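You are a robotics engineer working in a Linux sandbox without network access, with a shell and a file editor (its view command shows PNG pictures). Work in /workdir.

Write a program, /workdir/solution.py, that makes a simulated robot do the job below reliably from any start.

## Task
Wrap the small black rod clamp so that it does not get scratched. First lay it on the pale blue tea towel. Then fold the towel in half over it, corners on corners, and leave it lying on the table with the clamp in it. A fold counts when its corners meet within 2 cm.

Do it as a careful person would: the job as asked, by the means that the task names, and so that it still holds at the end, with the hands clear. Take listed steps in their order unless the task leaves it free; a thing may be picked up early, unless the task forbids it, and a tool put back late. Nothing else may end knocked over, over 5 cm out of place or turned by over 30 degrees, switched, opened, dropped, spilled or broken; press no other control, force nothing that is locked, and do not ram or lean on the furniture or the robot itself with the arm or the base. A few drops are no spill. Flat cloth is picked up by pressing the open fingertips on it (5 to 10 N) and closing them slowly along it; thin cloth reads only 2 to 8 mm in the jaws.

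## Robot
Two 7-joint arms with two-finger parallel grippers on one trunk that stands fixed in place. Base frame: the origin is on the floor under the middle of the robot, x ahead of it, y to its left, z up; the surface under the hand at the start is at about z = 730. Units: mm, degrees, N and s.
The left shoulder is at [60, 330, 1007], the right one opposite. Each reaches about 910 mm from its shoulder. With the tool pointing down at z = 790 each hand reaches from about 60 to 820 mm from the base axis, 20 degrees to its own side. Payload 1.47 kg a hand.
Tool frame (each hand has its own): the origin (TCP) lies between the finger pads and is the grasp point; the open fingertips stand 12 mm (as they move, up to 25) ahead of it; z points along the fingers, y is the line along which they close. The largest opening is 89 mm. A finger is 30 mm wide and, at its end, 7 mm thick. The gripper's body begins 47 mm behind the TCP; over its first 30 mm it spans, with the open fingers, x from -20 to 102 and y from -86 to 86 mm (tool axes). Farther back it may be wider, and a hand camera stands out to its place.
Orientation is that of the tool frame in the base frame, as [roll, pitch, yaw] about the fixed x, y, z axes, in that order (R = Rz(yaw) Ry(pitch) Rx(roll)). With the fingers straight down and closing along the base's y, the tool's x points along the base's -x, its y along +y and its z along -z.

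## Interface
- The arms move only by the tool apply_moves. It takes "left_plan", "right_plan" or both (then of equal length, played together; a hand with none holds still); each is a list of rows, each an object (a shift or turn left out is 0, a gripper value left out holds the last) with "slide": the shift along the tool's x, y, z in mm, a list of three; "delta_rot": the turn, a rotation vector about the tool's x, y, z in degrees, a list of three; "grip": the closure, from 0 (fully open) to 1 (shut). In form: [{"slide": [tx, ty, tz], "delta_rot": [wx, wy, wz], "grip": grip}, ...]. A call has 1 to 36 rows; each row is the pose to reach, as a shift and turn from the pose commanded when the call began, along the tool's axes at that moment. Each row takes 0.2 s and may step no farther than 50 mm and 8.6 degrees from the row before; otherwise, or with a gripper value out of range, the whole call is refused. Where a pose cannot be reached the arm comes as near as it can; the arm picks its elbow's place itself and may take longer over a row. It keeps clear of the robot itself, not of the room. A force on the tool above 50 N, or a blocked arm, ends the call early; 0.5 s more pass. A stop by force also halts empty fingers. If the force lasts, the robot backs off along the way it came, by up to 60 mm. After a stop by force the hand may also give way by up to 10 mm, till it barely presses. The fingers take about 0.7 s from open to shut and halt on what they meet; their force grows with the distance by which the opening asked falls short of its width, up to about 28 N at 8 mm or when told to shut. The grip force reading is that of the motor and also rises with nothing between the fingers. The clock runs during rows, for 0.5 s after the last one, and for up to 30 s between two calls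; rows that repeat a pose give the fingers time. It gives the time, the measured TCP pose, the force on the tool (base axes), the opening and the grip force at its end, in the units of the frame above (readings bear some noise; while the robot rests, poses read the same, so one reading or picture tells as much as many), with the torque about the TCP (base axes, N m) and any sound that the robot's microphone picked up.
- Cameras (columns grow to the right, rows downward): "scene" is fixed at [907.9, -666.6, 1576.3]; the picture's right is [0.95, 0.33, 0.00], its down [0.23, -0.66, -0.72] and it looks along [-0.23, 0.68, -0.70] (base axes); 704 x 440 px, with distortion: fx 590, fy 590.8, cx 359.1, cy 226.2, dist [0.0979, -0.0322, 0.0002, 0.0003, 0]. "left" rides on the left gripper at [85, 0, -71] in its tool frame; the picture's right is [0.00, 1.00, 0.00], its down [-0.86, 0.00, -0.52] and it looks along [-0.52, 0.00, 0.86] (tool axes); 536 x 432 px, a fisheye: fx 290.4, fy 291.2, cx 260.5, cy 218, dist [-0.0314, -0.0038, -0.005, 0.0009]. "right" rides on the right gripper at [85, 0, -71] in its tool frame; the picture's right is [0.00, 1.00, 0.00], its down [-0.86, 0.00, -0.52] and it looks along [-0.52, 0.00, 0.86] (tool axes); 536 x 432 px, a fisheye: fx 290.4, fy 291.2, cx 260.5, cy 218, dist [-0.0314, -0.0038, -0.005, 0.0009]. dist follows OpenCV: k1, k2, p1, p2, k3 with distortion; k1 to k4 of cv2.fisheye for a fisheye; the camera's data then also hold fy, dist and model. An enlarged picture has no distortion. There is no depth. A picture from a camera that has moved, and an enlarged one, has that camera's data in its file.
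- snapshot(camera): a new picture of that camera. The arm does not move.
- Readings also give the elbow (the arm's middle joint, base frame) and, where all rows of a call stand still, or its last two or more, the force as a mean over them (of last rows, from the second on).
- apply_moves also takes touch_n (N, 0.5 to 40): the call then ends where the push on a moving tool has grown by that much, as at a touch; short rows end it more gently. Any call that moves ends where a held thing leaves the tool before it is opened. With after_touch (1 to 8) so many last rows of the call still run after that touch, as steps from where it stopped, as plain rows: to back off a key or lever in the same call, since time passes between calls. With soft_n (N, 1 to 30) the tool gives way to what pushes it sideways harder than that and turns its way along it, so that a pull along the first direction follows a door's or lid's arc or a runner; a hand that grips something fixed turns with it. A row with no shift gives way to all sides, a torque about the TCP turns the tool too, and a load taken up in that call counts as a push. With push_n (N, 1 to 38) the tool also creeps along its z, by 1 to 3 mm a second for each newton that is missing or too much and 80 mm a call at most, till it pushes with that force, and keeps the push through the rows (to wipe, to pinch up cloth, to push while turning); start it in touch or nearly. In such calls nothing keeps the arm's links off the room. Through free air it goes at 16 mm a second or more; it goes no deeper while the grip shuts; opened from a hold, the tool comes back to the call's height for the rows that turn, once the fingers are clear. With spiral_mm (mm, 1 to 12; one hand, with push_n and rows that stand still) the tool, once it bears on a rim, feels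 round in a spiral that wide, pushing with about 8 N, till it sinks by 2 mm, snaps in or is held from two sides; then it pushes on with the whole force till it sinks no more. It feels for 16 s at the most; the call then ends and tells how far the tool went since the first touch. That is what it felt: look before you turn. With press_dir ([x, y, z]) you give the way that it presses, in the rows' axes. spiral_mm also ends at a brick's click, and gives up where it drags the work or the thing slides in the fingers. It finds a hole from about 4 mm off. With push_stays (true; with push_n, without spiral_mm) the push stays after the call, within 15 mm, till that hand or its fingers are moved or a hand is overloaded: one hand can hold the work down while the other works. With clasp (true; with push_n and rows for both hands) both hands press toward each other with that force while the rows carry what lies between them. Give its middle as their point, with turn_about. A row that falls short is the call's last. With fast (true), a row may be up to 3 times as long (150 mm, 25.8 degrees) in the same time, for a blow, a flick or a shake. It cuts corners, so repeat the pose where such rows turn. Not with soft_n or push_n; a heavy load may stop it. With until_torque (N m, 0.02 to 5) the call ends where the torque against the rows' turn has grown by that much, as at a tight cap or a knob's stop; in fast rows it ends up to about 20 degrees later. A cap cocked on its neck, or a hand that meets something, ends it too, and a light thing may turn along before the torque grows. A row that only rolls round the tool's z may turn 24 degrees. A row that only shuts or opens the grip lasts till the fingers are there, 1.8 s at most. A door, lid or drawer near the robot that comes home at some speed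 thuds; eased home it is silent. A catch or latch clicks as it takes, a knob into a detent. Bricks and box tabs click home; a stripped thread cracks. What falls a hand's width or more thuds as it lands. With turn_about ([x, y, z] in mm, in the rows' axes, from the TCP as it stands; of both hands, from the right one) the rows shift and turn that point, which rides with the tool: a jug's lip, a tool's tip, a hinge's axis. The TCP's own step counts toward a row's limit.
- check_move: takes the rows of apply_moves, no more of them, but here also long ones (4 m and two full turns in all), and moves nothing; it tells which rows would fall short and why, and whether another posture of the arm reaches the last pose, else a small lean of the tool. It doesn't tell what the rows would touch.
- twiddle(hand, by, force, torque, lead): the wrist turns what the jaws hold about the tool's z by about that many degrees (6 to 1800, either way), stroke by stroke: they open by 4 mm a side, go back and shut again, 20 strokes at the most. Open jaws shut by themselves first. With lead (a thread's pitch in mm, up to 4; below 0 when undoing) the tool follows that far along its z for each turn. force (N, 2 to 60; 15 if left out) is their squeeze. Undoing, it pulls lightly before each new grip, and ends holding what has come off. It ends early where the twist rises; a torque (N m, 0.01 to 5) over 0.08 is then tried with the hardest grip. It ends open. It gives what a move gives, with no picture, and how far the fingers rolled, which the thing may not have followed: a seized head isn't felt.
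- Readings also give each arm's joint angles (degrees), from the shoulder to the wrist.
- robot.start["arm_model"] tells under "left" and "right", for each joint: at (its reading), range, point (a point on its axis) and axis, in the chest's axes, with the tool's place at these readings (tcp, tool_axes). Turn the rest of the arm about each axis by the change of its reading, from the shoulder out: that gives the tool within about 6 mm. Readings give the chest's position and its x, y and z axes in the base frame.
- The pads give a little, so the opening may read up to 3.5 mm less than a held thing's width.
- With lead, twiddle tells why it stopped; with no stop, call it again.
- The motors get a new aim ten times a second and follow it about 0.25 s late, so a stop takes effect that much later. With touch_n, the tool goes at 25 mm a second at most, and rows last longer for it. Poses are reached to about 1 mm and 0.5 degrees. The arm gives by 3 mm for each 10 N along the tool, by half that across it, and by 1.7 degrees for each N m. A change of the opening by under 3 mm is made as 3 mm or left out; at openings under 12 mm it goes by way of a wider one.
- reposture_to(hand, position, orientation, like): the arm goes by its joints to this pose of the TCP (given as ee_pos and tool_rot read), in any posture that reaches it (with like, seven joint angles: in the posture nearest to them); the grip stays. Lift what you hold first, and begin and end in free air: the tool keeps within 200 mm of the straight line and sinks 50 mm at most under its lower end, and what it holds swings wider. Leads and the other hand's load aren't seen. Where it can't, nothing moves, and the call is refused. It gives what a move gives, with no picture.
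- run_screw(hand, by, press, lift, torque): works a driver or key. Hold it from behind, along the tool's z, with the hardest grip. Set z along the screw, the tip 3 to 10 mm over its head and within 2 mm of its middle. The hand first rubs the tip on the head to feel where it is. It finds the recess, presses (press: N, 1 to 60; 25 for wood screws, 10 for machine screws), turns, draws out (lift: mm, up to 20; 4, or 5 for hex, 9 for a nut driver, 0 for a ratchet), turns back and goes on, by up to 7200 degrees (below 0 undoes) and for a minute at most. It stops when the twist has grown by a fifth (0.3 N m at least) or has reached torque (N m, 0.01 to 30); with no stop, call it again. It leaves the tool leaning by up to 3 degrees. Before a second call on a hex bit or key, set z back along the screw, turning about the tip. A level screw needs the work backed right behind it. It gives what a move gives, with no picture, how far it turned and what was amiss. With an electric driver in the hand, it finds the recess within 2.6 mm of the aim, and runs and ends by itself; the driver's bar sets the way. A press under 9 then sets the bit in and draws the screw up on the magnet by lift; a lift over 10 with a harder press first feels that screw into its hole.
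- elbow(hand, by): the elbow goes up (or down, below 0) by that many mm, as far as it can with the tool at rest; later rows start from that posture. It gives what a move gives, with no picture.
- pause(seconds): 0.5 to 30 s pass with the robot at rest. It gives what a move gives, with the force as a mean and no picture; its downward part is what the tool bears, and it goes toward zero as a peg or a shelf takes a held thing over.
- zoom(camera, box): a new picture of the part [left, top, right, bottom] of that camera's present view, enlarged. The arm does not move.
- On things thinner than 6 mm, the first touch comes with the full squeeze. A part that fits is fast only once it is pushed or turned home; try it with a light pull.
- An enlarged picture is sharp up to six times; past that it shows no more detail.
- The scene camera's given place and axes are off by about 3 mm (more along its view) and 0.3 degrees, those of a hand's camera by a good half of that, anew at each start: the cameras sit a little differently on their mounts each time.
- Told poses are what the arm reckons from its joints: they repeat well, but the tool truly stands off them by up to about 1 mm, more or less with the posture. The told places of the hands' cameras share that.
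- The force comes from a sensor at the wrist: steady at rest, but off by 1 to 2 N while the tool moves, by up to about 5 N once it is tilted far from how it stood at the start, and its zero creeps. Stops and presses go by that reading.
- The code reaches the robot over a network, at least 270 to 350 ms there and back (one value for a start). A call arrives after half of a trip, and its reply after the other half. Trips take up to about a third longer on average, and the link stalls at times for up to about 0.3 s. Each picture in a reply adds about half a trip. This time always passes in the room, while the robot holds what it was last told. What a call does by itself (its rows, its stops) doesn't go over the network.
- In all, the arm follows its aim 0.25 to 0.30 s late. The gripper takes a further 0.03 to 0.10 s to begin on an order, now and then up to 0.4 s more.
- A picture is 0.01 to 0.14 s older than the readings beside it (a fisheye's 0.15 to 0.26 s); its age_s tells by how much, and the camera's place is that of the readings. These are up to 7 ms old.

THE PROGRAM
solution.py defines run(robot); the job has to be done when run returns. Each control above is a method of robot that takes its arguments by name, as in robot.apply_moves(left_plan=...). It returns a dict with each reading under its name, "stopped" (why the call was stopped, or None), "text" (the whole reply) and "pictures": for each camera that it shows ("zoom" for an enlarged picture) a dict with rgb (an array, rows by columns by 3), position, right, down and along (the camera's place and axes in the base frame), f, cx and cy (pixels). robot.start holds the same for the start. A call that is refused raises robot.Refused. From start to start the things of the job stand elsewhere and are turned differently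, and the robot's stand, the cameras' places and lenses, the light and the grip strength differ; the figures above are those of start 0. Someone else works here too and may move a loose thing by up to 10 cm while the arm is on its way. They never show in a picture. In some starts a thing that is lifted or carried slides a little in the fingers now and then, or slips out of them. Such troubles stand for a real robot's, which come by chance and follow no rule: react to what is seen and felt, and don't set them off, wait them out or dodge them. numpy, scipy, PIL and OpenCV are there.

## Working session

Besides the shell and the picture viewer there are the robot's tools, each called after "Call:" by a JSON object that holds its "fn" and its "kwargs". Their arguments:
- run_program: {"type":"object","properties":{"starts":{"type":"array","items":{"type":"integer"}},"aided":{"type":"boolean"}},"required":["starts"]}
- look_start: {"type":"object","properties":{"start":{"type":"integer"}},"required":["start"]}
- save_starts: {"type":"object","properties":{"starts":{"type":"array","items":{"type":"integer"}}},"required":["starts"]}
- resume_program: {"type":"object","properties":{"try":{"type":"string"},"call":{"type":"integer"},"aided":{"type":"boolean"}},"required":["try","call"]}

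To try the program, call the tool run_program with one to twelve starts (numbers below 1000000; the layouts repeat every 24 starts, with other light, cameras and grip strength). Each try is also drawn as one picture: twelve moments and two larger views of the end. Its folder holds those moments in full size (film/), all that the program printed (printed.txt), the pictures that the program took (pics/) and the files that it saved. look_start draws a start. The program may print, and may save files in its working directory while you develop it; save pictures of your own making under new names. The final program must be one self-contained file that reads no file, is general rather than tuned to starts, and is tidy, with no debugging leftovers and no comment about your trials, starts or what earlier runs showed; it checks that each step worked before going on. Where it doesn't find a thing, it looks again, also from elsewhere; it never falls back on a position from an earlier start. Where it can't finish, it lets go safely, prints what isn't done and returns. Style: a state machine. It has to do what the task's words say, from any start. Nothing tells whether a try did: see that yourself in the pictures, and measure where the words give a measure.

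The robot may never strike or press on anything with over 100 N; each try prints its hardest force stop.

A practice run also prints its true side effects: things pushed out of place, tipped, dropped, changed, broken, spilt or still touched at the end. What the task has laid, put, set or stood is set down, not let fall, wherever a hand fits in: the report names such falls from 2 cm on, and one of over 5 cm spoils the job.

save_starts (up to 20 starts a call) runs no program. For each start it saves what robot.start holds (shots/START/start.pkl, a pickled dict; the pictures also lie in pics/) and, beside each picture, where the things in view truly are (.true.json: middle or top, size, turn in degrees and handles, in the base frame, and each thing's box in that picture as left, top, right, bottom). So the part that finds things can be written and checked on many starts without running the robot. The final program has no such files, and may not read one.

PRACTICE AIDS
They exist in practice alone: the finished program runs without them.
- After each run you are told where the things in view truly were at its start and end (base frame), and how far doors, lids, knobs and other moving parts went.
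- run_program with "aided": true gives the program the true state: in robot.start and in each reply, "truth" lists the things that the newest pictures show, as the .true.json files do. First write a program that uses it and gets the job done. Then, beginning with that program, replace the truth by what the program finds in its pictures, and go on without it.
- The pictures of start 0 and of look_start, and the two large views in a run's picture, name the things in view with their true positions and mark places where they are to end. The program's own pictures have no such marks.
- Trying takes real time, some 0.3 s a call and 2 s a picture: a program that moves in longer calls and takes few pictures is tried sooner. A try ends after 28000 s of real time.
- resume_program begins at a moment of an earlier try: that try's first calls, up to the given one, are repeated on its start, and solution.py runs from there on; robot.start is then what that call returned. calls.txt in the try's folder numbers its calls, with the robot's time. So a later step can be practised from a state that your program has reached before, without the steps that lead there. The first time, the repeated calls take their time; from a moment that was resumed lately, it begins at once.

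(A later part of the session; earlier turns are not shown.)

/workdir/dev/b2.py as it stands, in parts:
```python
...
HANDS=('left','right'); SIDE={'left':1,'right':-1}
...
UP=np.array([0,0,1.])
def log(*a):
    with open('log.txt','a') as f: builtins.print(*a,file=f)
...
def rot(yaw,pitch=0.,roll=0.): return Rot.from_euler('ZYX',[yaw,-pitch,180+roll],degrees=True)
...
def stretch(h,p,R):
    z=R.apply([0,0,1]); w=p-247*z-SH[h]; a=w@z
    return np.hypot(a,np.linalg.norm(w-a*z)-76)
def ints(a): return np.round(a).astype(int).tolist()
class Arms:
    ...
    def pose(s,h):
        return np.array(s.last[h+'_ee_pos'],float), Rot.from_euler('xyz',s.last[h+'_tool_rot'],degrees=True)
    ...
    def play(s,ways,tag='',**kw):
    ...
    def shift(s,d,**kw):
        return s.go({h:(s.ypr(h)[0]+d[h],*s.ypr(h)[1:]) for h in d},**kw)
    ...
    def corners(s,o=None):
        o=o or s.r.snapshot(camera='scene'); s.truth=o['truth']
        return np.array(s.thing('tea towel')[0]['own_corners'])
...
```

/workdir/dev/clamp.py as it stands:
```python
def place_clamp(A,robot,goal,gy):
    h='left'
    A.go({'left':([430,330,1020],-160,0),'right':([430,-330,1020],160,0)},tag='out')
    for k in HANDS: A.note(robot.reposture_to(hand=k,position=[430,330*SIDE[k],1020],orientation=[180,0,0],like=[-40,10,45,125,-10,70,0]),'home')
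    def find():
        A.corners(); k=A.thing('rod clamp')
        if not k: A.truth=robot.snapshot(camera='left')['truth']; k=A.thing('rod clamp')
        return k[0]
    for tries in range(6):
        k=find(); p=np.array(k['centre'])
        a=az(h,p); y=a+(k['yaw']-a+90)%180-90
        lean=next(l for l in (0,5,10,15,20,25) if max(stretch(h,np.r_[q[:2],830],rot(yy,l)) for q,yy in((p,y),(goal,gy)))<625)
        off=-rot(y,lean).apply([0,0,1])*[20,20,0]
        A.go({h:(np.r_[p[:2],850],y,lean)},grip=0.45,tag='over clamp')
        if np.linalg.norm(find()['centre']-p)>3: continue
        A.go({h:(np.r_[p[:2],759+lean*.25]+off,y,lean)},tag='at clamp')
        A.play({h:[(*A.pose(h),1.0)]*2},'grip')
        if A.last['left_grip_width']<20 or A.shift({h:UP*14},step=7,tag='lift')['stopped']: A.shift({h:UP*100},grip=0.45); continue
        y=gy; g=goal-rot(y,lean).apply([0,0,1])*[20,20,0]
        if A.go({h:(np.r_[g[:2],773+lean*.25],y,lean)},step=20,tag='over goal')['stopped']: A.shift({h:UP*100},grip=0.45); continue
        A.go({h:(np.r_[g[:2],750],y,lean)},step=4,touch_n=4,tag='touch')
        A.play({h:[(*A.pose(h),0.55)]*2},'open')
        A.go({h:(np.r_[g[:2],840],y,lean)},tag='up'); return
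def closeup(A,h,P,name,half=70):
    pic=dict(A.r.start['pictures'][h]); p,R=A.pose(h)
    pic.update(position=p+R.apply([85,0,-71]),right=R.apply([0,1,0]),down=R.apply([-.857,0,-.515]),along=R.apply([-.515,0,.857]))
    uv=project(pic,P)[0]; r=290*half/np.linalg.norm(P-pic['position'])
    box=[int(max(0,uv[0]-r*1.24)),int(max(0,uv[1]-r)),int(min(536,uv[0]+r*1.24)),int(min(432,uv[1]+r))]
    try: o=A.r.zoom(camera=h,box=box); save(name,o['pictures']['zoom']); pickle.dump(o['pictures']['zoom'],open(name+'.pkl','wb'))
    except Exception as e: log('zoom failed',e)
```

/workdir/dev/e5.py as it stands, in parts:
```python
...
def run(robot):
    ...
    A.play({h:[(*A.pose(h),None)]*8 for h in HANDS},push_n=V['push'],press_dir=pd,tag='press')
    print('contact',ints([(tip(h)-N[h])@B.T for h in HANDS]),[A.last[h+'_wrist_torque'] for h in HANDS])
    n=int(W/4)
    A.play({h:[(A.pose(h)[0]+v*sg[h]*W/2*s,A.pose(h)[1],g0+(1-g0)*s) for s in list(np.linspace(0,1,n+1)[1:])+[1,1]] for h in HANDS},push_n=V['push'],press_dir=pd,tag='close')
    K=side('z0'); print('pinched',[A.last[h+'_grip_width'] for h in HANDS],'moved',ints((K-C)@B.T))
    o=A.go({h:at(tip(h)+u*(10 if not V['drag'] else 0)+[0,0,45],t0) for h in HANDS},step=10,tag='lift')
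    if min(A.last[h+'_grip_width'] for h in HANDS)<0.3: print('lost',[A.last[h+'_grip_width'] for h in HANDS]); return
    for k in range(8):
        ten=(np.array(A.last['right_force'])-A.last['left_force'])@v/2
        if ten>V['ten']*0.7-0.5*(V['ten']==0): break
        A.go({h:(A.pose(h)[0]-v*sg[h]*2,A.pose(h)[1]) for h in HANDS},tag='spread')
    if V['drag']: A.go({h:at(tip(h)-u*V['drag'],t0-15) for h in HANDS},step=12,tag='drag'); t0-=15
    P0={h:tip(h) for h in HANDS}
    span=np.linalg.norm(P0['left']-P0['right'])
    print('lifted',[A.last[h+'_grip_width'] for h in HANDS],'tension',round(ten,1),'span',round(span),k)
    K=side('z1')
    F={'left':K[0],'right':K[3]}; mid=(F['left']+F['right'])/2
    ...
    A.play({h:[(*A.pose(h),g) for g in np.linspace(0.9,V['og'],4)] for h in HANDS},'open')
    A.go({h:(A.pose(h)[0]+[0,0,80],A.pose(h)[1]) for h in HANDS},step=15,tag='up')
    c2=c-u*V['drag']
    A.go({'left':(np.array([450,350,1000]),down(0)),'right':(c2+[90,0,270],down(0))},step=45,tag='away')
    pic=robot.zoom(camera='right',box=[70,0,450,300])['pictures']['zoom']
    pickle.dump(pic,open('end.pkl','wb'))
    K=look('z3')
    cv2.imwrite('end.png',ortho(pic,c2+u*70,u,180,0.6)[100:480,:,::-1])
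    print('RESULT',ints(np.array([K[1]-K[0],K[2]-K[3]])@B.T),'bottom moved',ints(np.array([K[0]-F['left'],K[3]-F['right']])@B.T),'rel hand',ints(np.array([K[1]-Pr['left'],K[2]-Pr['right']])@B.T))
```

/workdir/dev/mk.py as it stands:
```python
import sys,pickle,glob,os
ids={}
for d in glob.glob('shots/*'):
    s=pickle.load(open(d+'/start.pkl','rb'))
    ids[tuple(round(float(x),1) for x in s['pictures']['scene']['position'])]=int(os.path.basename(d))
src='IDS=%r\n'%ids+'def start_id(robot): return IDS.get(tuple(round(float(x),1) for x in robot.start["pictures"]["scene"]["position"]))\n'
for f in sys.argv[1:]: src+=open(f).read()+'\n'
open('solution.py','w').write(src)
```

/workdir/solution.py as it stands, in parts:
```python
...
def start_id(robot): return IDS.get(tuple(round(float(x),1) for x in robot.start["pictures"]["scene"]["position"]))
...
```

Call:
{"fn": "run_program", "kwargs": {"starts": [0,2,4,12,14,17,21,9], "aided": true}}

```text
start 0: the program ran to its end; ended at 73 s after 42 calls; force stops 0; side effects: none; picture: runs/020_start0/film.png
truly, at the start (base frame, mm): rod clamp middle [397.0, -37.0, 742.0], turned -14.0 degrees; tea towel middle [599.0, -51.0, 731.0], its own corners [[728.0, 129.0, 731.0], [430.0, 79.0, 731.0], [475.0, -222.0, 731.0], [773.0, -171.0, 731.0]], 100% lying open; tea table top top [715.0, 300.0, 730.0], turned -90.0 degrees; mug middle [443.0, 330.0, 777.0], turned -140.0 degrees; mug middle [623.0, 400.0, 777.0], turned -100.0 degrees; flask cup middle [900.0, 400.0, 962.0], turned -90.0 degrees; vacuum flask middle [900.0, 400.0, 856.0], turned -90.0 degrees; mug middle [473.0, 500.0, 777.0], turned 180.0 degrees
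truly, at the end (base frame, mm): rod clamp middle [560.0, -43.0, 743.0], turned -78.0 degrees; tea towel middle [531.0, -64.0, 735.0], its own corners [[607.0, 123.0, 731.0], [431.0, 24.0, 739.0], [517.0, -216.0, 768.0], [671.0, -174.0, 731.0]], 64% lying open; tea table top top [715.0, 300.0, 730.0], turned -90.0 degrees; mug middle [443.0, 330.0, 777.0], turned -140.0 degrees; mug middle [623.0, 400.0, 777.0], turned -100.0 degrees; mug middle [473.0, 500.0, 777.0], turned 180.0 degrees; vacuum flask middle [900.0, 400.0, 856.0], turned -90.0 degrees
{'bow': 1, 'sL': 21, 'WL': 34, 'backL': 30, 'duL': -17}
[1.7, 2.0] moved -2,-4,0|5,5,-1 STOP carry stopped in row 13 (left hand): the held thing left the tool; the comma
drag 95 [0.0, 2.0] held -188,-69,10|-176,17,75 open -190,-68,8|-159,-16,37 FOLD -190,-68,8|-159,-16,37

start 2: the program ran to its end; ended at 73 s after 42 calls; force stops 0; side effects: none; picture: runs/020_start2/film.png
truly, at the start (base frame, mm): rod clamp middle [347.0, 319.0, 742.0], turned 28.0 degrees; tea towel middle [549.0, -51.0, 731.0], its own corners [[678.0, 129.0, 731.0], [380.0, 79.0, 731.0], [425.0, -222.0, 731.0], [723.0, -171.0, 731.0]], 100% lying open; tea table top top [665.0, 300.0, 730.0], turned -90.0 degrees; mug middle [470.0, 369.0, 777.0], turned -140.0 degrees; mug middle [650.0, 439.0, 777.0], turned -100.0 degrees; mug middle [500.0, 539.0, 777.0], turned 180.0 degrees
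truly, at the end (base frame, mm): rod clamp middle [566.0, -37.0, 743.0], turned -80.0 degrees; tea towel middle [538.0, -61.0, 735.0], its own corners [[619.0, 121.0, 731.0], [436.0, 54.0, 737.0], [523.0, -220.0, 751.0], [672.0, -178.0, 731.0]], 62% lying open; tea table top top [665.0, 300.0, 730.0], turned -90.0 degrees; mug middle [470.0, 369.0, 777.0], turned -140.0 degrees; mug middle [650.0, 439.0, 777.0], turned -100.0 degrees; vacuum flask middle [850.0, 400.0, 856.0], turned -90.0 degrees; flask cup middle [850.0, 400.0, 962.0], turned -90.0 degrees; mug middle [500.0, 539.0, 777.0], turned 180.0 degrees
truly, parts that move: water cooler cold paddle turns from 0 (shut) to 22 (open) degrees: -0 at the start, -0 to -0 on the way, -0 at the end
{'bow': 1, 'sL': 29, 'WL': 46, 'backL': 36, 'duL': -17}
[2.0, 2.0] moved 2,-2,0|4,6,-1 STOP carry stopped in row 13 (left hand): the held thing left the tool; the comma
drag 40 [0.0, 2.0] held -190,-38,11|-171,23,75 open -192,-36,6|-154,-17,20 FOLD -192,-36,6|-154,-17,20

start 4: the program ran to its end; ended at 60 s after 28 calls; force stops 0; side effects: tea towel is still touched; picture: runs/020_start4/film.png
truly, at the start (base frame, mm): rod clamp middle [352.0, 212.0, 742.0], turned 81.0 degrees; tea towel middle [549.0, -101.0, 731.0], its own corners [[678.0, 79.0, 731.0], [380.0, 29.0, 731.0], [425.0, -272.0, 731.0], [723.0, -221.0, 731.0]], 100% lying open; tea table top top [665.0, 250.0, 730.0], turned -90.0 degrees; mug middle [525.0, 280.0, 777.0], turned -140.0 degrees; mug middle [556.0, 450.0, 777.0], turned 180.0 degrees; mug middle [706.0, 350.0, 777.0], turned -100.0 degrees; flask cup middle [850.0, 350.0, 962.0], turned -90.0 degrees; vacuum flask middle [850.0, 350.0, 856.0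], turned -90.0 degrees
truly, at the end (base frame, mm): rod clamp middle [610.0, -86.0, 743.0], turned 99.0 degrees; tea towel middle [545.0, -96.0, 736.0], its own corners [[668.0, 79.0, 731.0], [397.0, 11.0, 789.0], [416.0, -249.0, 731.0], [714.0, -221.0, 731.0]], 96% lying open; tea table top top [665.0, 250.0, 730.0], turned -90.0 degrees; mug middle [525.0, 280.0, 777.0], turned -140.0 degrees
{'bow': 1, 'sL': 36, 'WL': 60, 'backL': 42, 'duL': -17}
[2.7, 0.0] moved 13,-14,4|4,20,-1 lost [2.7, 0.0]

start 12: the program ran to its end; ended at 90 s after 48 calls; force stops 0; side effects: none; picture: runs/020_start12/film.png
truly, at the start (base frame, mm): rod clamp middle [564.0, 238.0, 742.0], turned -7.0 degrees; tea towel middle [599.0, -51.0, 731.0], its own corners [[728.0, 129.0, 731.0], [430.0, 79.0, 731.0], [475.0, -222.0, 731.0], [773.0, -171.0, 731.0]], 100% lying open; tea table top top [715.0, 300.0, 730.0], turned -90.0 degrees; mug middle [431.0, 330.0, 777.0], turned -140.0 degrees; mug middle [461.0, 500.0, 777.0], turned 180.0 degrees; mug middle [612.0, 400.0, 777.0], turned -100.0 degrees
truly, at the end (base frame, mm): rod clamp middle [568.0, -52.0, 743.0], turned -81.0 degrees; tea towel middle [574.0, -51.0, 736.0], its own corners [[633.0, 111.0, 731.0], [607.0, 108.0, 739.0], [649.0, -168.0, 753.0], [672.0, -184.0, 731.0]], 54% lying open; tea table top top [715.0, 300.0, 730.0], turned -90.0 degrees; mug middle [423.0, 342.0, 777.0], turned -136.0 degrees; mug middle [612.0, 400.0, 777.0], turned -100.0 degrees; mug middle [461.0, 500.0, 777.0], turned 180.0 degrees; vacuum flask middle [900.0, 400.0, 856.0], turned -90.0 degrees; flask cup middle [900.0, 400.0, 962.0], turned -90.0 degrees
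truly, parts that move: water cooler cold paddle turns from 0 (shut) to 22 (open) degrees: -0 at the start, -0 to -0 on the way, -0 at the end
{'bow': 1, 'sL': 43, 'WL': 72, 'backL': 48, 'duL': -17}
[2.3, 2.0] moved 16,-10,10|7,6,-1 drag 95 [2.3, 2.0] held -65,-22,48|-48,19,34 open -58,-21,46|-35,31,34 SHORT leave [5, 10] [563, 656]
FOLD -26,1,8|-20,20,22

start 14: the program crashed; ended at 52 s after 29 calls; force stops 0; side effects: tea towel is still touched; picture: runs/020_start14/film.png
truly, at the start (base frame, mm): rod clamp middle [370.0, 155.0, 742.0], turned -110.0 degrees; tea towel middle [599.0, -51.0, 731.0], its own corners [[728.0, 129.0, 731.0], [430.0, 79.0, 731.0], [475.0, -222.0, 731.0], [773.0, -171.0, 731.0]], 100% lying open; tea table top top [715.0, 300.0, 730.0], turned -90.0 degrees; mug middle [562.0, 330.0, 777.0], turned -140.0 degrees
truly, at the end (base frame, mm): rod clamp middle [672.0, -34.0, 743.0], turned -71.0 degrees; tea towel middle [679.0, -105.0, 737.0], its own corners [[827.0, 50.0, 731.0], [661.0, -40.0, 732.0], [496.0, -201.0, 755.0], [784.0, -251.0, 731.0]], 71% lying open; tea table top top [715.0, 300.0, 730.0], turned -90.0 degrees; mug middle [562.0, 330.0, 777.0], turned -140.0 degrees
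{}
SHORT above [8, 1] [654, 382]
SHORT near [17, 0] [642, 300]
[19.2, 1.9] moved 23,3,0|-7,0,0 SHORT pitch [25, 22] [652, 416]
Traceback (most recent call last):
  File "solution.py", line 180, in run
    path({h:tip(h)-u*drag for h in HANDS},O1,O1,max(2,drag//12),tag='drag')
    ~~~~^^^^^^^^^^^^^^^^^^^^^^^^^^^^^^^^^^^^^^^^^^^^^^^^^^^^^^^^^^^^^^^^^^^
  File "solution.py", line 153, in path
    return A.play(ways,tag)
           ~~~~~~^^^^^^^^^^
  File "solution.py", line 41, in play
    o=s.note(s.r.apply_moves(**{h+'_plan':s.rows(h,w[i:i+36]) for h,w in ways.items()},**kw),tag)
             ~~~~~~~~~~~~~~~^^^^^^^^^^^^^^^^^^^^^^^^^^^^^^^^^^^^^^^^^^^^^^^^^^^^^^^^^^^^^^^^
Refused: row 1 steps farther than a row can; nothing moved

start 17: the program ran to its end; ended at 93 s after 51 calls; force stops 0; side effects: none; picture: runs/020_start17/film.png
truly, at the start (base frame, mm): rod clamp middle [441.0, 254.0, 742.0], turned 114.0 degrees; tea towel middle [599.0, -51.0, 731.0], its own corners [[728.0, 129.0, 731.0], [430.0, 79.0, 731.0], [475.0, -222.0, 731.0], [773.0, -171.0, 731.0]], 100% lying open; tea table top top [715.0, 300.0, 730.0], turned -90.0 degrees; mug middle [520.0, 447.0, 777.0], turned -140.0 degrees; water cooler cold paddle middle [835.0, -595.0, 801.0], turned to -0.0 degrees (shut 0.0, open 22.0)
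truly, at the end (base frame, mm): rod clamp middle [549.0, -35.0, 743.0], turned 99.0 degrees; tea towel middle [570.0, -44.0, 736.0], its own corners [[623.0, 116.0, 731.0], [612.0, 104.0, 733.0], [650.0, -176.0, 749.0], [654.0, -184.0, 731.0]], 50% lying open; tea table top top [715.0, 300.0, 730.0], turned -90.0 degrees; mug middle [520.0, 447.0, 777.0], turned -140.0 degrees; vacuum flask middle [900.0, 400.0, 856.0], turned -90.0 degrees; mug middle [700.0, 517.0, 777.0], turned -100.0 degrees; flask cup middle [900.0, 400.0, 962.0], turned -90.0 degrees
truly, parts that move: water cooler cold paddle turns from 0 (shut) to 22 (open) degrees: -0 at the start, -0 to -0 on the way, -0 at the end
{'WL': 50, 'backL': 48}
[2.9, 2.0] moved 35,-36,-1|5,3,10 drag 100 [2.9, 1.7] held -49,-39,9|-25,18,35 open -60,-50,6|-16,21,34 FOLD -51,-37,25|-3,9,18 brushed -13,-10,2|-3,9,18 END -13,-10,2|-3,9,18

start 21: the program ran to its end; ended at 65 s after 29 calls; force stops 0; side effects: none; picture: runs/020_start21/film.png
truly, at the start (base frame, mm): rod clamp middle [680.0, 387.0, 742.0], turned 13.0 degrees; tea towel middle [549.0, -51.0, 731.0], its own corners [[678.0, 129.0, 731.0], [380.0, 79.0, 731.0], [425.0, -222.0, 731.0], [723.0, -171.0, 731.0]], 100% lying open; tea table top top [665.0, 300.0, 730.0], turned -90.0 degrees; mug middle [500.0, 589.0, 777.0], turned 180.0 degrees; mug middle [470.0, 418.0, 777.0], turned -140.0 degrees; mug middle [650.0, 489.0, 777.0], turned -100.0 degrees; kettle switch middle [674.0, 682.0, 768.0], turned to 0.0 degrees (shut 0.0, open 14.0)
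truly, at the end (base frame, mm): rod clamp middle [612.0, -34.0, 742.0], turned -80.0 degrees; tea towel middle [495.0, -133.0, 732.0], its own corners [[643.0, -55.0, 753.0], [394.0, 53.0, 731.0], [317.0, -241.0, 731.0], [613.0, -306.0, 731.0]], 98% lying open; tea table top top [665.0, 300.0, 730.0], turned -90.0 degrees; mug middle [470.0, 418.0, 777.0], turned -140.0 degrees
truly, parts that move: kettle switch turns from 0 (shut) to 14 (open) degrees: 0 at the start, 0 to 0 on the way, 0 at the end; kettle lid turns from 0 (shut) to 82 (open) degrees: -0 at the start, -0 to -0 on the way, -0 at the end
{'sL': 20, 'WL': 42, 'backL': 56}
SHORT above [6, 12] [407, 67]
SHORT near [67, 106] [396, 126]
[0.0, 0.0] moved 0,0,0|0,0,0 lost [0.0, 0.0]

start 9: the program ran to its end; ended at 99 s after 57 calls; force stops 0; side effects: none; picture: runs/020_start9/film.png
truly, at the start (base frame, mm): rod clamp middle [477.0, 218.0, 742.0], turned -4.0 degrees; tea towel middle [599.0, -1.0, 731.0], its own corners [[728.0, 179.0, 731.0], [430.0, 129.0, 731.0], [475.0, -172.0, 731.0], [773.0, -121.0, 731.0]], 100% lying open; tea table top top [715.0, 350.0, 730.0], turned -90.0 degrees; mug middle [553.0, 380.0, 777.0], turned -140.0 degrees
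truly, at the end (base frame, mm): rod clamp middle [557.0, 0.0, 743.0], turned -82.0 degrees; tea towel middle [577.0, -4.0, 736.0], its own corners [[630.0, 159.0, 731.0], [569.0, 87.0, 733.0], [661.0, -138.0, 734.0], [657.0, -142.0, 731.0]], 52% lying open; tea table top top [715.0, 350.0, 730.0], turned -90.0 degrees; mug middle [553.0, 380.0, 777.0], turned -140.0 degrees; mug middle [733.0, 450.0, 777.0], turned -100.0 degrees; mug middle [583.0, 550.0, 777.0], turned 180.0 degrees; vacuum flask middle [900.0, 450.0, 856.0], turned -90.0 degrees; flask cup middle [900.0, 450.0, 962.0], turned -90.0 degrees
truly, parts that move: water cooler cold paddle turns from 0 (shut) to 22 (open) degrees: -0 at the start, -0 to -0 on the way, -0 at the end
{'sL': 16, 'WL': 54, 'backL': 62}
[3.2, 2.2] moved 39,-38,0|8,8,16 drag 95 [3.2, 2.5] held -63,-61,9|-30,13,36 open -74,-71,3|-21,15,30 SHORT leave [37, 50] [570, 651]
FOLD -72,-64,2|5,3,3 brushed -71,-62,2|5,3,3 END -72,-61,2|5,3,3
```

```bash
cd /workdir && sed 's/ st [0-9]*$//' runs/020_start14/log.txt | grep -v "^      right" | cut -c1-140 | head -40; cat dev/kin.py
```

```text
1 out t 1.9 stop None
      left [429.7, 330.2, 1020.3] [-160, 0, 0] F [0.0, 0.0, 0.0] w 88.8 [28, -23, -24, 129, -9, 73, -152]
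2 home t 5.9 stop None
      left [430.1, 329.8, 1019.8] [0, 0, 0] F [0.2, -0.2, 0.0] w 88.8 [-16, -22, 14, 129, 5, 72, -5]
3 home t 9.6 stop None
      left [430.2, 329.7, 1019.8] [0, 0, 0] F [0.0, -0.1, -0.1] w 88.8 [-16, -22, 14, 129, 5, 72, -5]
4 over clamp t 14.0 stop None
      left [369.2, 155.1, 849.8] [-110, 5, 0] F [0.2, 0.0, -0.4] w 48.8 [15, -11, 12, 150, 11, 41, -91]
5 at clamp t 16.0 stop None
      left [371.2, 156.1, 761.0] [-110, 5, 0] F [0.2, -0.2, 0.0] w 48.8 [15, 5, 13, 153, 10, 22, -92]
6 grip t 17.7 stop None
      left [371.2, 156.2, 760.7] [-110, 5, 0] F [0.2, -0.2, 0.1] w 24.0 [15, 5, 13, 153, 10, 22, -92]
7 lift t 19.0 stop None
      left [370.9, 156.5, 774.7] [-110, 5, 0] F [0.2, 0.0, -0.6] w 24.0 [15, 2, 13, 153, 11, 25, -92]
8 over goal t 23.5 stop None
      left [661.6, -33.7, 775.0] [-80, 5, 0] F [-0.6, 0.5, 2.8] w 24.0 [28, 58, 4, 61, 0, 58, -51]
9 touch t 25.0 stop stopped in row 3 (left hand): the force on the tool changed by as much as was asked; the commanded pose now lies on the 
      left [661.8, -33.7, 775.1] [-80, 5, 0] F [0.2, -0.1, 1.3] w 24.0 [28, 58, 4, 61, 0, 58, -51]
10 open t 26.5 stop None
      left [660.8, -34.5, 775.4] [-80, 5, 0] F [0.1, -0.1, -0.1] w 40.4 [28, 58, 4, 61, 0, 58, -51]
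11 up t 27.8 stop None
      left [660.0, -33.9, 840.0] [-80, 5, 0] F [0.3, 0.1, 0.2] w 40.4 [28, 53, 4, 60, 0, 64, -50]
12 above t 30.8 stop None
      left [659.4, -57.6, 878.8] [-118, 1, 0] F [0.4, 0.3, 0.0] w 40.4 [30, 65, 9, 30, -7, 84, -84]
13 above t 32.7 stop None
      left [660.6, -62.8, 855.1] [-124, 0, 0] F [0.6, 0.1, 0.3] w 40.4 [32, 71, 6, 24, -5, 85, -89]
14 width t 34.2 stop None
      left [660.5, -62.9, 854.6] [-124, 0, 0] F [0.2, 0.0, 0.5] w 37.2 [32, 71, 6, 24, -5, 85, -89]
15 near t 35.8 stop None
      left [661.7, -64.4, 776.4] [-123, 0, 0] F [-5.1, 2.6, 19.8] w 39.1 [32, 70, 4, 39, -4, 71, -89]
16 press t 38.2 stop None
      left [661.0, -63.8, 776.7] [-123, 0, 0] F [-1.2, -0.2, 6.9] w 37.9 [32, 69, 4, 40, -4, 71, -89]
17 close t 40.3 stop None
      left [667.0, -66.5, 779.0] [-123, 0, 0] F [-1.0, 0.8, 7.7] w 19.2 [32, 78, 4, 24, -4, 78, -89]
18 press t 42.8 stop None
      left [667.0, -66.5, 779.1] [-123, 0, 0] F [-0.8, 0.7, 7.7] w 19.2 [32, 76, 3, 26, -3, 77, -89]
19 close t 46.5 stop None
      left [667.0, -66.5, 779.1] [-123, 0, 0] F [-1.0, 0.8, 7.6] w 19.2 [32, 76, 3, 26, -3, 77, -89]
20 lift t 49.8 stop None
      left [666.6, -66.7, 788.8] [-123, 0, 0] F [0.0, 0.0, 0.1] w 18.4 [33, 77, 2, 24, -2, 79, -89]
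import pickle,numpy as np
from scipy.optimize import least_squares
exec(open('dev/b2.py').read())
M=pickle.load(open('shots/0/start.pkl','rb'))['arm_model']
def fk(h,q):
    m=M[h]; T=np.eye(4); pts=[]
    for a,p,d in zip(m['axis'],m['point'],np.array(q)-m['at']):
        pts.append(T[:3,:3]@p+T[:3,3])
        R=Rot.from_rotvec(np.array(a)*np.radians(d)).as_matrix(); J=np.eye(4); J[:3,:3]=R; J[:3,3]=p-R@p; T=T@J
    return T[:3,:3]@m['tcp']+T[:3,3]+[0,0,1007],Rot.from_matrix(T[:3,:3]@np.array(m['tool_axes']).T),np.array(pts)+[0,0,1007]
def ik(h,p,R,q0,fix=None):
    def f(q):
        a,b,_=fk(h,q); r=np.r_[a-p,(b.inv()*R).as_rotvec(degrees=True)*3,(q-q0)*0.01]
        return r if fix is None else np.r_[r,q[fix[0]]-fix[1]]
    s=least_squares(f,q0); return s.x,np.linalg.norm(s.fun[:6])
if __name__=='__main__':
    for h,q in (('left',[-56,-63,125,141,61,-3,36]),('right',[-101,-55,127,161,-7,-62,53]),('right',[-156,-15,173,138,-156,8,163]),('right',[-94,-35,116,165,-26,-40,51]),('left',[42,14,6,142,-85,30,135]),('left',[-113,-51,127,80,48,55,-24]),('right',[-145,-66,148,55,30,102,-3])):
        p,R,P=fk(h,q); print(h,q,ints(p),'elbow',ints(P[3]),'wrist',ints(P[5]))
    for h,ps in (('right',[(427,-191),(427,-241),(477,-191),(527,-141),(527,-241)]),('left',[(391,50),(391,0),(391,100),(491,0)])):
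        for p in ps:
            for j5 in (-60,-80,-100):
                q,e=ik(h,np.r_[p,764],rot(9.6,35),np.array([10,40,40,135,j5,35,120.]),(4,j5)); print(h,p,ints(q),round(e,1),'elbow',ints(fk(h,q)[2][3]))
```

View /workdir/runs/020_start14/film.png

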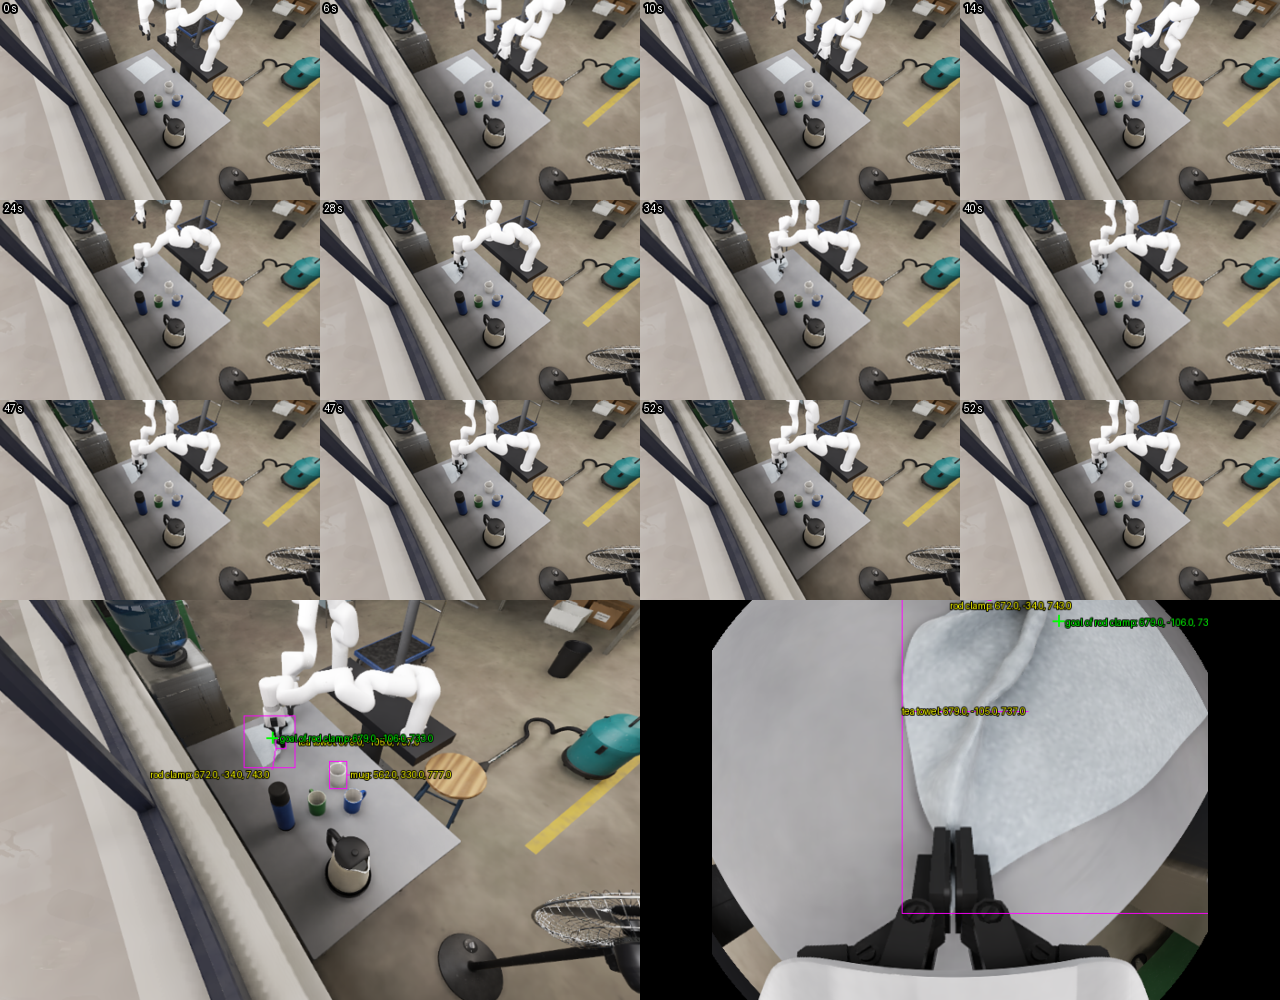

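```bash
cd /workdir && grep -A2 -E "^[0-9]+ (near|pitch|drag|carry|open|leave)" runs/019_start18/log.txt | sed 's/ F \[[^]]*\]//' | cut -c1-140 | grep -v "^--" | tail -24;  grep -A2 -E "^[0-9]+ (carry)" runs/019_start{0,2,4,17,20}/log.txt | sed 's/ F \[[^]]*\]//' | cut -d- -f2- | grep -E "left|right"; python3 -c "
import pickle;M=pickle.load(open('shots/0/start.pkl','rb'))['arm_model'];print(M['left']);print(M['right']['range'])"
```

```text
10 open t 26.9 stop None
      left [610.9, -36.2, 764.1] [-80, 0, 0] w 40.3 [27, 52, 10, 74, -10, 54, -41] st 585
      right [430.0, -329.7, 1020.1] [0, 0, 0] w 88.9 [-17, -22, 14, 129, 6, 72, -5] st 393
15 near t 36.6 stop None
      left [400.9, 64.8, 759.6] [-126, 0, 0] w 37.2 [17, 17, 20, 137, -12, 28, -79] st 356
      right [446.3, -191.2, 761.5] [54, 10, 0] w 33.4 [0, 11, 18, 148, 11, 14, -47] st 300
21 pitch t 56.5 stop None
      left [417.3, 51.4, 798.8] [-104, 0, 0] w 2.3 [19, 13, 19, 132, -7, 35, -61] st 377
      right [452.8, -190.5, 796.2] [32, 0, 0] w 2.7 [8, 8, 11, 140, -2, 33, -11] st 343
22 drag t 58.8 stop None
      left [358.0, 41.2, 798.6] [-103, 0, 0] w 2.3 [22, 8, 21, 140, -6, 33, -54] st 341
      right [394.4, -199.7, 796.6] [32, 0, 0] w 2.7 [9, -2, 12, 152, 1, 30, -11] st 285
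23 carry t 64.8 stop None
      left [594.7, 86.3, 761.9] [-36, 1, -36] w 2.3 [4, 49, 12, 84, 26, 65, -38] st 557
      right [637.6, -172.9, 767.0] [-35, -33, 1] w 2.3 [4, 62, 6, 56, 17, 87, 38] st 621
24 open t 69.4 stop None
      left [593.6, 96.1, 762.5] [-35, 0, -35] w 12.5 [4, 48, 12, 85, 26, 65, -37] st 555
      right [633.9, -160.3, 767.3] [-33, -34, 2] w 12.5 [4, 62, 7, 56, 18, 87, 37] st 622
25 leave t 72.1 stop None
      left [614.1, 124.9, 775.6] [-35, 0, -35] w 12.5 [2, 50, 11, 79, 25, 70, -38] st 570
      right [665.2, -205.0, 776.7] [-33, -34, 2] w 12.5 [2, 80, 6, 22, 16, 104, 38] st 649
26 leave t 73.9 stop None
      left [614.2, 124.0, 825.3] [-35, 0, -35] w 12.5 [1, 45, 11, 79, 24, 74, -36] st 572
      right [663.2, -205.2, 826.2] [-33, -34, 2] w 12.5 [1, 75, 10, 24, 14, 107, 40] st 649
      left [595.9, 91.7, 760.4] [-36, 0, -35] w 2.3 [-18, 59, 44, 84, -4, 61, -20] st 558
      right [642.8, -184.1, 766.6] [-35, -32, 0] w 2.0 [13, 64, -14, 54, 33, 91, 31] st 623
      left [598.7, 97.3, 760.0] [-35, 0, -35] w 2.4 [-14, 56, 37, 84, 3, 61, -24] st 559
      right [642.2, -181.0, 764.5] [-36, -32, 0] w 2.4 [12, 64, -12, 54, 31, 91, 32] st 624
      left [586.8, 51.0, 760.8] [-35, 0, -35] w 2.4 [7, 50, 13, 84, 26, 62, -34] st 557
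      right [640.7, -225.7, 764.9] [-35, -32, 0] w 2.4 [8, 62, -12, 57, 28, 90, 29] st 619
      left [583.5, 94.7, 760.0] [-36, 0, -35] w 2.9 [2, 47, 14, 88, 25, 63, -37] st 546
      right [643.0, -176.8, 765.5] [-35, -32, 0] w 2.0 [12, 64, -12, 54, 31, 90, 32] st 624
      left [594.9, 45.1, 761.7] [-35, 0, -35] w 2.4 [0, 53, 24, 81, 16, 61, -28] st 566
      right [641.9, -228.8, 766.7] [-35, -32, 0] w 2.4 [8, 62, -11, 56, 28, 90, 29] st 620
{'at': [-24.91, 31.31, 55.27, 91.57, -26.8, 71.35, -144.83], 'range': [[-175.0, 175.0], [-116.0, 118.0], [-175.0, 175.0], [-3.0, 181.0], [-175.0, 175.0], [-95.0, 178.0], [-175.0, 175.0]], 'point': [[60.0, 330.0, 0.0], [60.0, 330.0, 0.0], [198.1, 394.1, 250.3], [239.5, 365.8, 234.8], [542.9, 194.5, 191.0], [542.9, 194.5, 191.0], [605.0, 150.7, 94.0]], 'axis': [[0.0, 0.0, -1.0], [-0.4212, 0.9069, 0.0], [-0.4713, -0.2189, -0.8543], [0.3969, 0.8124, -0.4271], [-0.7744, 0.5462, 0.3193], [0.5764, 0.8172, 0.0001], [-0.0005, 0.0002, 1.0]], 'slides': [False, False, False, False, False, False, False], 'tcp': [605.1, 150.7, -55.8], 'tool_axes': [[-1.0, 0.0004, -0.0005], [0.0004, 1.0, -0.0002], [0.0005, -0.0002, -1.0]]}
[[-175.0, 175.0], [-116.0, 118.0], [-175.0, 175.0], [-3.0, 181.0], [-175.0, 175.0], [-95.0, 178.0], [-175.0, 175.0]]
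```

```bash
cd /workdir && grep -E -A2 "^2[345] |^span" runs/019_start18/log.txt | cut -c1-170; sed -n 28,36p runs/019_start18/calls.txt | cut -c1-300; grep span runs/019_start*/log.txt
```

```text
span 252.4397789399733 255.7527302117327
23 carry t 64.8 stop None
      left [594.7, 86.3, 761.9] [-36, 1, -36] F [3.9, -16.2, 0.7] w 2.3 [4, 49, 12, 84, 26, 65, -38] st 557
      right [637.6, -172.9, 767.0] [-35, -33, 1] F [-4.6, 14.9, 0.6] w 2.3 [4, 62, 6, 56, 17, 87, 38] st 621
--
24 open t 69.4 stop None
      left [593.6, 96.1, 762.5] [-35, 0, -35] F [0.3, 0.4, 0.8] w 12.5 [4, 48, 12, 85, 26, 65, -37] st 555
      right [633.9, -160.3, 767.3] [-33, -34, 2] F [-1.3, -2.0, -0.4] w 12.5 [4, 62, 7, 56, 18, 87, 37] st 622
25 leave t 72.1 stop None
      left [614.1, 124.9, 775.6] [-35, 0, -35] F [0.2, 0.3, 0.6] w 12.5 [2, 50, 11, 79, 25, 70, -38] st 570
      right [665.2, -205.0, 776.7] [-33, -34, 2] F [-1.4, -1.7, -0.1] w 12.5 [2, 80, 6, 22, 16, 104, 38] st 649
28 56.8 s snapshot
29 58.8 s apply_moves
30 59.0 s snapshot
31 64.8 s apply_moves
32 65.1 s snapshot
33 65.6 s zoom
34 66.0 s zoom
35 69.4 s apply_moves
36 69.7 s snapshot
runs/019_start0/log.txt:span 257.54933657249114 255.12439486074757
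runs/019_start14/log.txt:span 261.55848493025644 255.0067330044025
runs/019_start17/log.txt:span 248.79602284234645 256.2248000776939
runs/019_start18/log.txt:span 252.4397789399733 255.7527302117327
runs/019_start2/log.txt:span 254.70749457351062 254.74049831671383
runs/019_start20/log.txt:span 255.57611132660978 255.12439486074757
runs/019_start4/log.txt:span 253.91677263412438 255.1676083903325
runs/019_start6/log.txt:span 253.24646500497303 255.37665183964134
```

```bash
cd /workdir && sed -i 's/UP\*14},step=7/UP*34},step=9/; s/773+lean/793+lean/' dev/clamp.py && cat > dev/e12.py <<'EOF'
DEF=dict(cu=60,sL=6,WL=40,sR=20,WR=32,t0=40,t1=-32,r1=-35,push=7,lift=45,arc=45,low=6,uL=-30,uR=-34,vb=0,slack=4,ow=24,bz=13,end=0,endz=3,press=3,owR=24)
def run(robot):
    A=Arms(robot)
    V=dict(DEF,**VAR[start_id(robot)]); print(VAR[start_id(robot)],end=' ')
    C=A.corners(robot.start); c=C.mean(0)
    u=(C[0]+C[3]-C[1]-C[2]); u/=np.linalg.norm(u)
    place_clamp(A,robot,c+u*V['cu'],np.degrees(np.arctan2(u[1],u[0]))-90)
    C=A.corners(); N={'left':C[1],'right':C[2]}
    u=(C[0]+C[3]-C[1]-C[2]); u/=np.linalg.norm(u); v=np.array([-u[1],u[0],0]); yaw=np.degrees(np.arctan2(u[1],u[0]))
    B=np.stack([u,v,UP]); S=SIDE; L,Rr=HANDS
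    f=lambda M:str(ints(np.array(M)@B.T)).replace(' ','').replace('[[','').replace(']]','').replace('],[','|')
    err=lambda K:f([K[1]-K[0],K[2]-K[3]])
    width=lambda:[A.last[h+'_grip_width'] for h in HANDS]
    inw={h:(u-v*S[h])/2**.5 for h in HANDS}; outw={h:(u+v*S[h])/2**.5 for h in HANDS}
    TIP={L:np.array([0,0,24.]),Rr:np.array([-15,0,24.])}; W={L:V['WL'],Rr:V['WR']}
    def tip(h): p,R=A.pose(h); return p+R.apply(TIP[h])
    def go(P,O,**kw): A.go({h:(P[h]-rot(*O[h]).apply(TIP[h]),*O[h]) for h in P},**kw)
    def path(P1,O0,O1,n,arc=0,early=1,tag=''):
        P0={h:tip(h) for h in HANDS}; ways={h:[] for h in HANDS}
        for s in np.linspace(0,1,n+1)[1:]:
            for h in HANDS:
                R=rot(*(O0[h]+(O1[h]-O0[h])*min(1,s*early)))
                ways[h].append((P0[h]+(P1[h]-P0[h])*s+UP*arc*np.sin(np.pi*s)-R.apply(TIP[h]),R,None))
        return A.play(ways,tag)
    O0={L:np.array([yaw-135,0,0]),Rr:np.array([yaw+45,V['t0'],0])}
    G={L:N[L]+inw[L]*(V['sL']+W[L]/2),Rr:N[Rr]+inw[Rr]*V['sR']}
    go({h:G[h]+UP*130 for h in HANDS},{h:O0[h]*[1,.3,1] for h in HANDS},tag='above')
    go({h:G[h]+UP*100 for h in HANDS},O0,tag='above')
    A.play({h:[(*A.pose(h),1-W[h]/89)] for h in HANDS},'width')
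    go({h:G[h]+UP*5 for h in HANDS},O0,tag='near')
    pd=lambda h:[float(x) for x in A.pose(h)[1].inv().apply(-UP)]
    A.play({Rr:[(*A.pose(Rr),None)]*8},push_n=V['push'],press_dir=pd(Rr),push_stays=True,tag='press')
    for h in HANDS:
        if h==L: A.play({h:[(*A.pose(h),None)]*8},push_n=V['push'],press_dir=pd(h),tag='press')
        sh=inw[L]*W[L]/2 if h==L else np.zeros(3)
        A.play({h:[(A.pose(h)[0]+sh*s,A.pose(h)[1],1-W[h]/89*(1-s)) for s in list(np.linspace(0,1,13)[1:])+[1,1]]},push_n=V['push'],press_dir=pd(h),tag='close')
    K=A.corners(); print(width(),'moved',f((K-C)[1:3]),end=' ')
    O1={L:O0[L]+[22,0,0],Rr:np.array([yaw+23,0,0])}
    span=(tip(L)-tip(Rr))@v-V['slack']
    A.shift({h:UP*15-v*S[h]*V['slack']/2 for h in HANDS},step=5,tag='lift')
    path({h:tip(h)+UP*(V['lift']-15) for h in HANDS},O0,O1,10,tag='pitch')
    K=A.corners()
    if min(width())<0.3: print('lost',width()); return
    O2={L:O0[L]+[90,0,V['r1']],Rr:np.array([yaw-45,V['t1'],0])}
    sI=(V['sL']+W[L])/2**.5
    def ends(K):
        w=K[0]-K[3]; w/=np.linalg.norm(w); n=np.cross(w,UP)
        l=K[0]-w*(sI+V['slack']/2-V['vb'])
        return {L:np.r_[(l+n*(V['uL']+32.5-sI))[:2],731+V['low']+4],Rr:np.r_[(l-w*span+n*V['uR'])[:2],731+V['low']+30*np.sin(np.radians(-V['t1']))]}
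    E=ends(K)
    drag=next(d for d in range(0,300,5) if max(stretch(h,E[h]-u*(d-5)+outw[h]*40+UP*15-rot(*O2[h]).apply(TIP[h]),rot(*O2[h])) for h in HANDS)<638)
    path({h:tip(h)-u*drag for h in HANDS},O1,O1,max(2,drag//12),tag='drag')
    K1=A.corners(); E=ends(K1); log('span',span,np.linalg.norm((E[L]-E[Rr])[:2]))
    path(E,O1,O2,24,V['arc'],1.5,'carry')
    K=A.corners(); print('T',round(A.last['right_force'][1]),'held',err(K),end=' '); log('corners',K,'bottom moved',f((K-K1)[[0,3]]))
    ways={h:[] for h in HANDS}
    for s in np.linspace(0,1,3):
        w=12+(V['ow']-12)*s; ways[L].append((A.pose(L)[0]+A.pose(L)[1].apply([0,w/2,0]),A.pose(L)[1],1-w/89)); ways[Rr].append((*A.pose(Rr),1-(12+(V['owR']-12)*s)/89))
    A.play(ways,'open')
    A.shift({h:outw[h]*40+UP*15 for h in HANDS},step=6,tag='leave')
    TIP[Rr]=TIP[L]; o={h:np.array([yaw-45,0,0]) for h in HANDS}
    go({h:tip(h)+UP*45 for h in HANDS},o,step=15,tag='leave')
    K=A.corners(); print('FOLD',err(K),end=' '); log('corners',K)
    F={L:K[0],Rr:K[3]}
    at=lambda s,z,**kw: go({h:F[h]-outw[h]*(s+{L:7,Rr:15}[h])+UP*z for h in HANDS},o,**kw)
    at(60,60,grip=1); at(60,V['bz']+1); at(16,V['bz'],step=6); at(V['end'],V['endz'],step=4)
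    if V['press']: A.play({h:[(*A.pose(h),None)]*5 for h in HANDS},push_n=V['press'],tag='press')
    A.shift({h:UP*60 for h in HANDS},step=10); K=A.corners(); print('END',err(K)); log('corners',K)
    A.go({h:(F[h]+UP*100-u*45+v*S[h]*10,yaw,0) for h in HANDS},grip=0,tag='look')
    for h in HANDS: closeup(A,h,F[h]-outw[h]*40,'c'+h[0],80)
EOF
cat > dev/var.py <<'EOF'
VAR={k:{} for k in range(40)}
for k in (3,7,12,21): VAR[k]=dict(WL=46)
for k in (6,7,14): VAR[k]['press']=0
for k in (4,17,21): VAR[k]['owR']=14
EOF
python3 dev/mk.py dev/b2.py dev/var.py dev/clamp.py dev/e12.py
```

```text
(no output)
```

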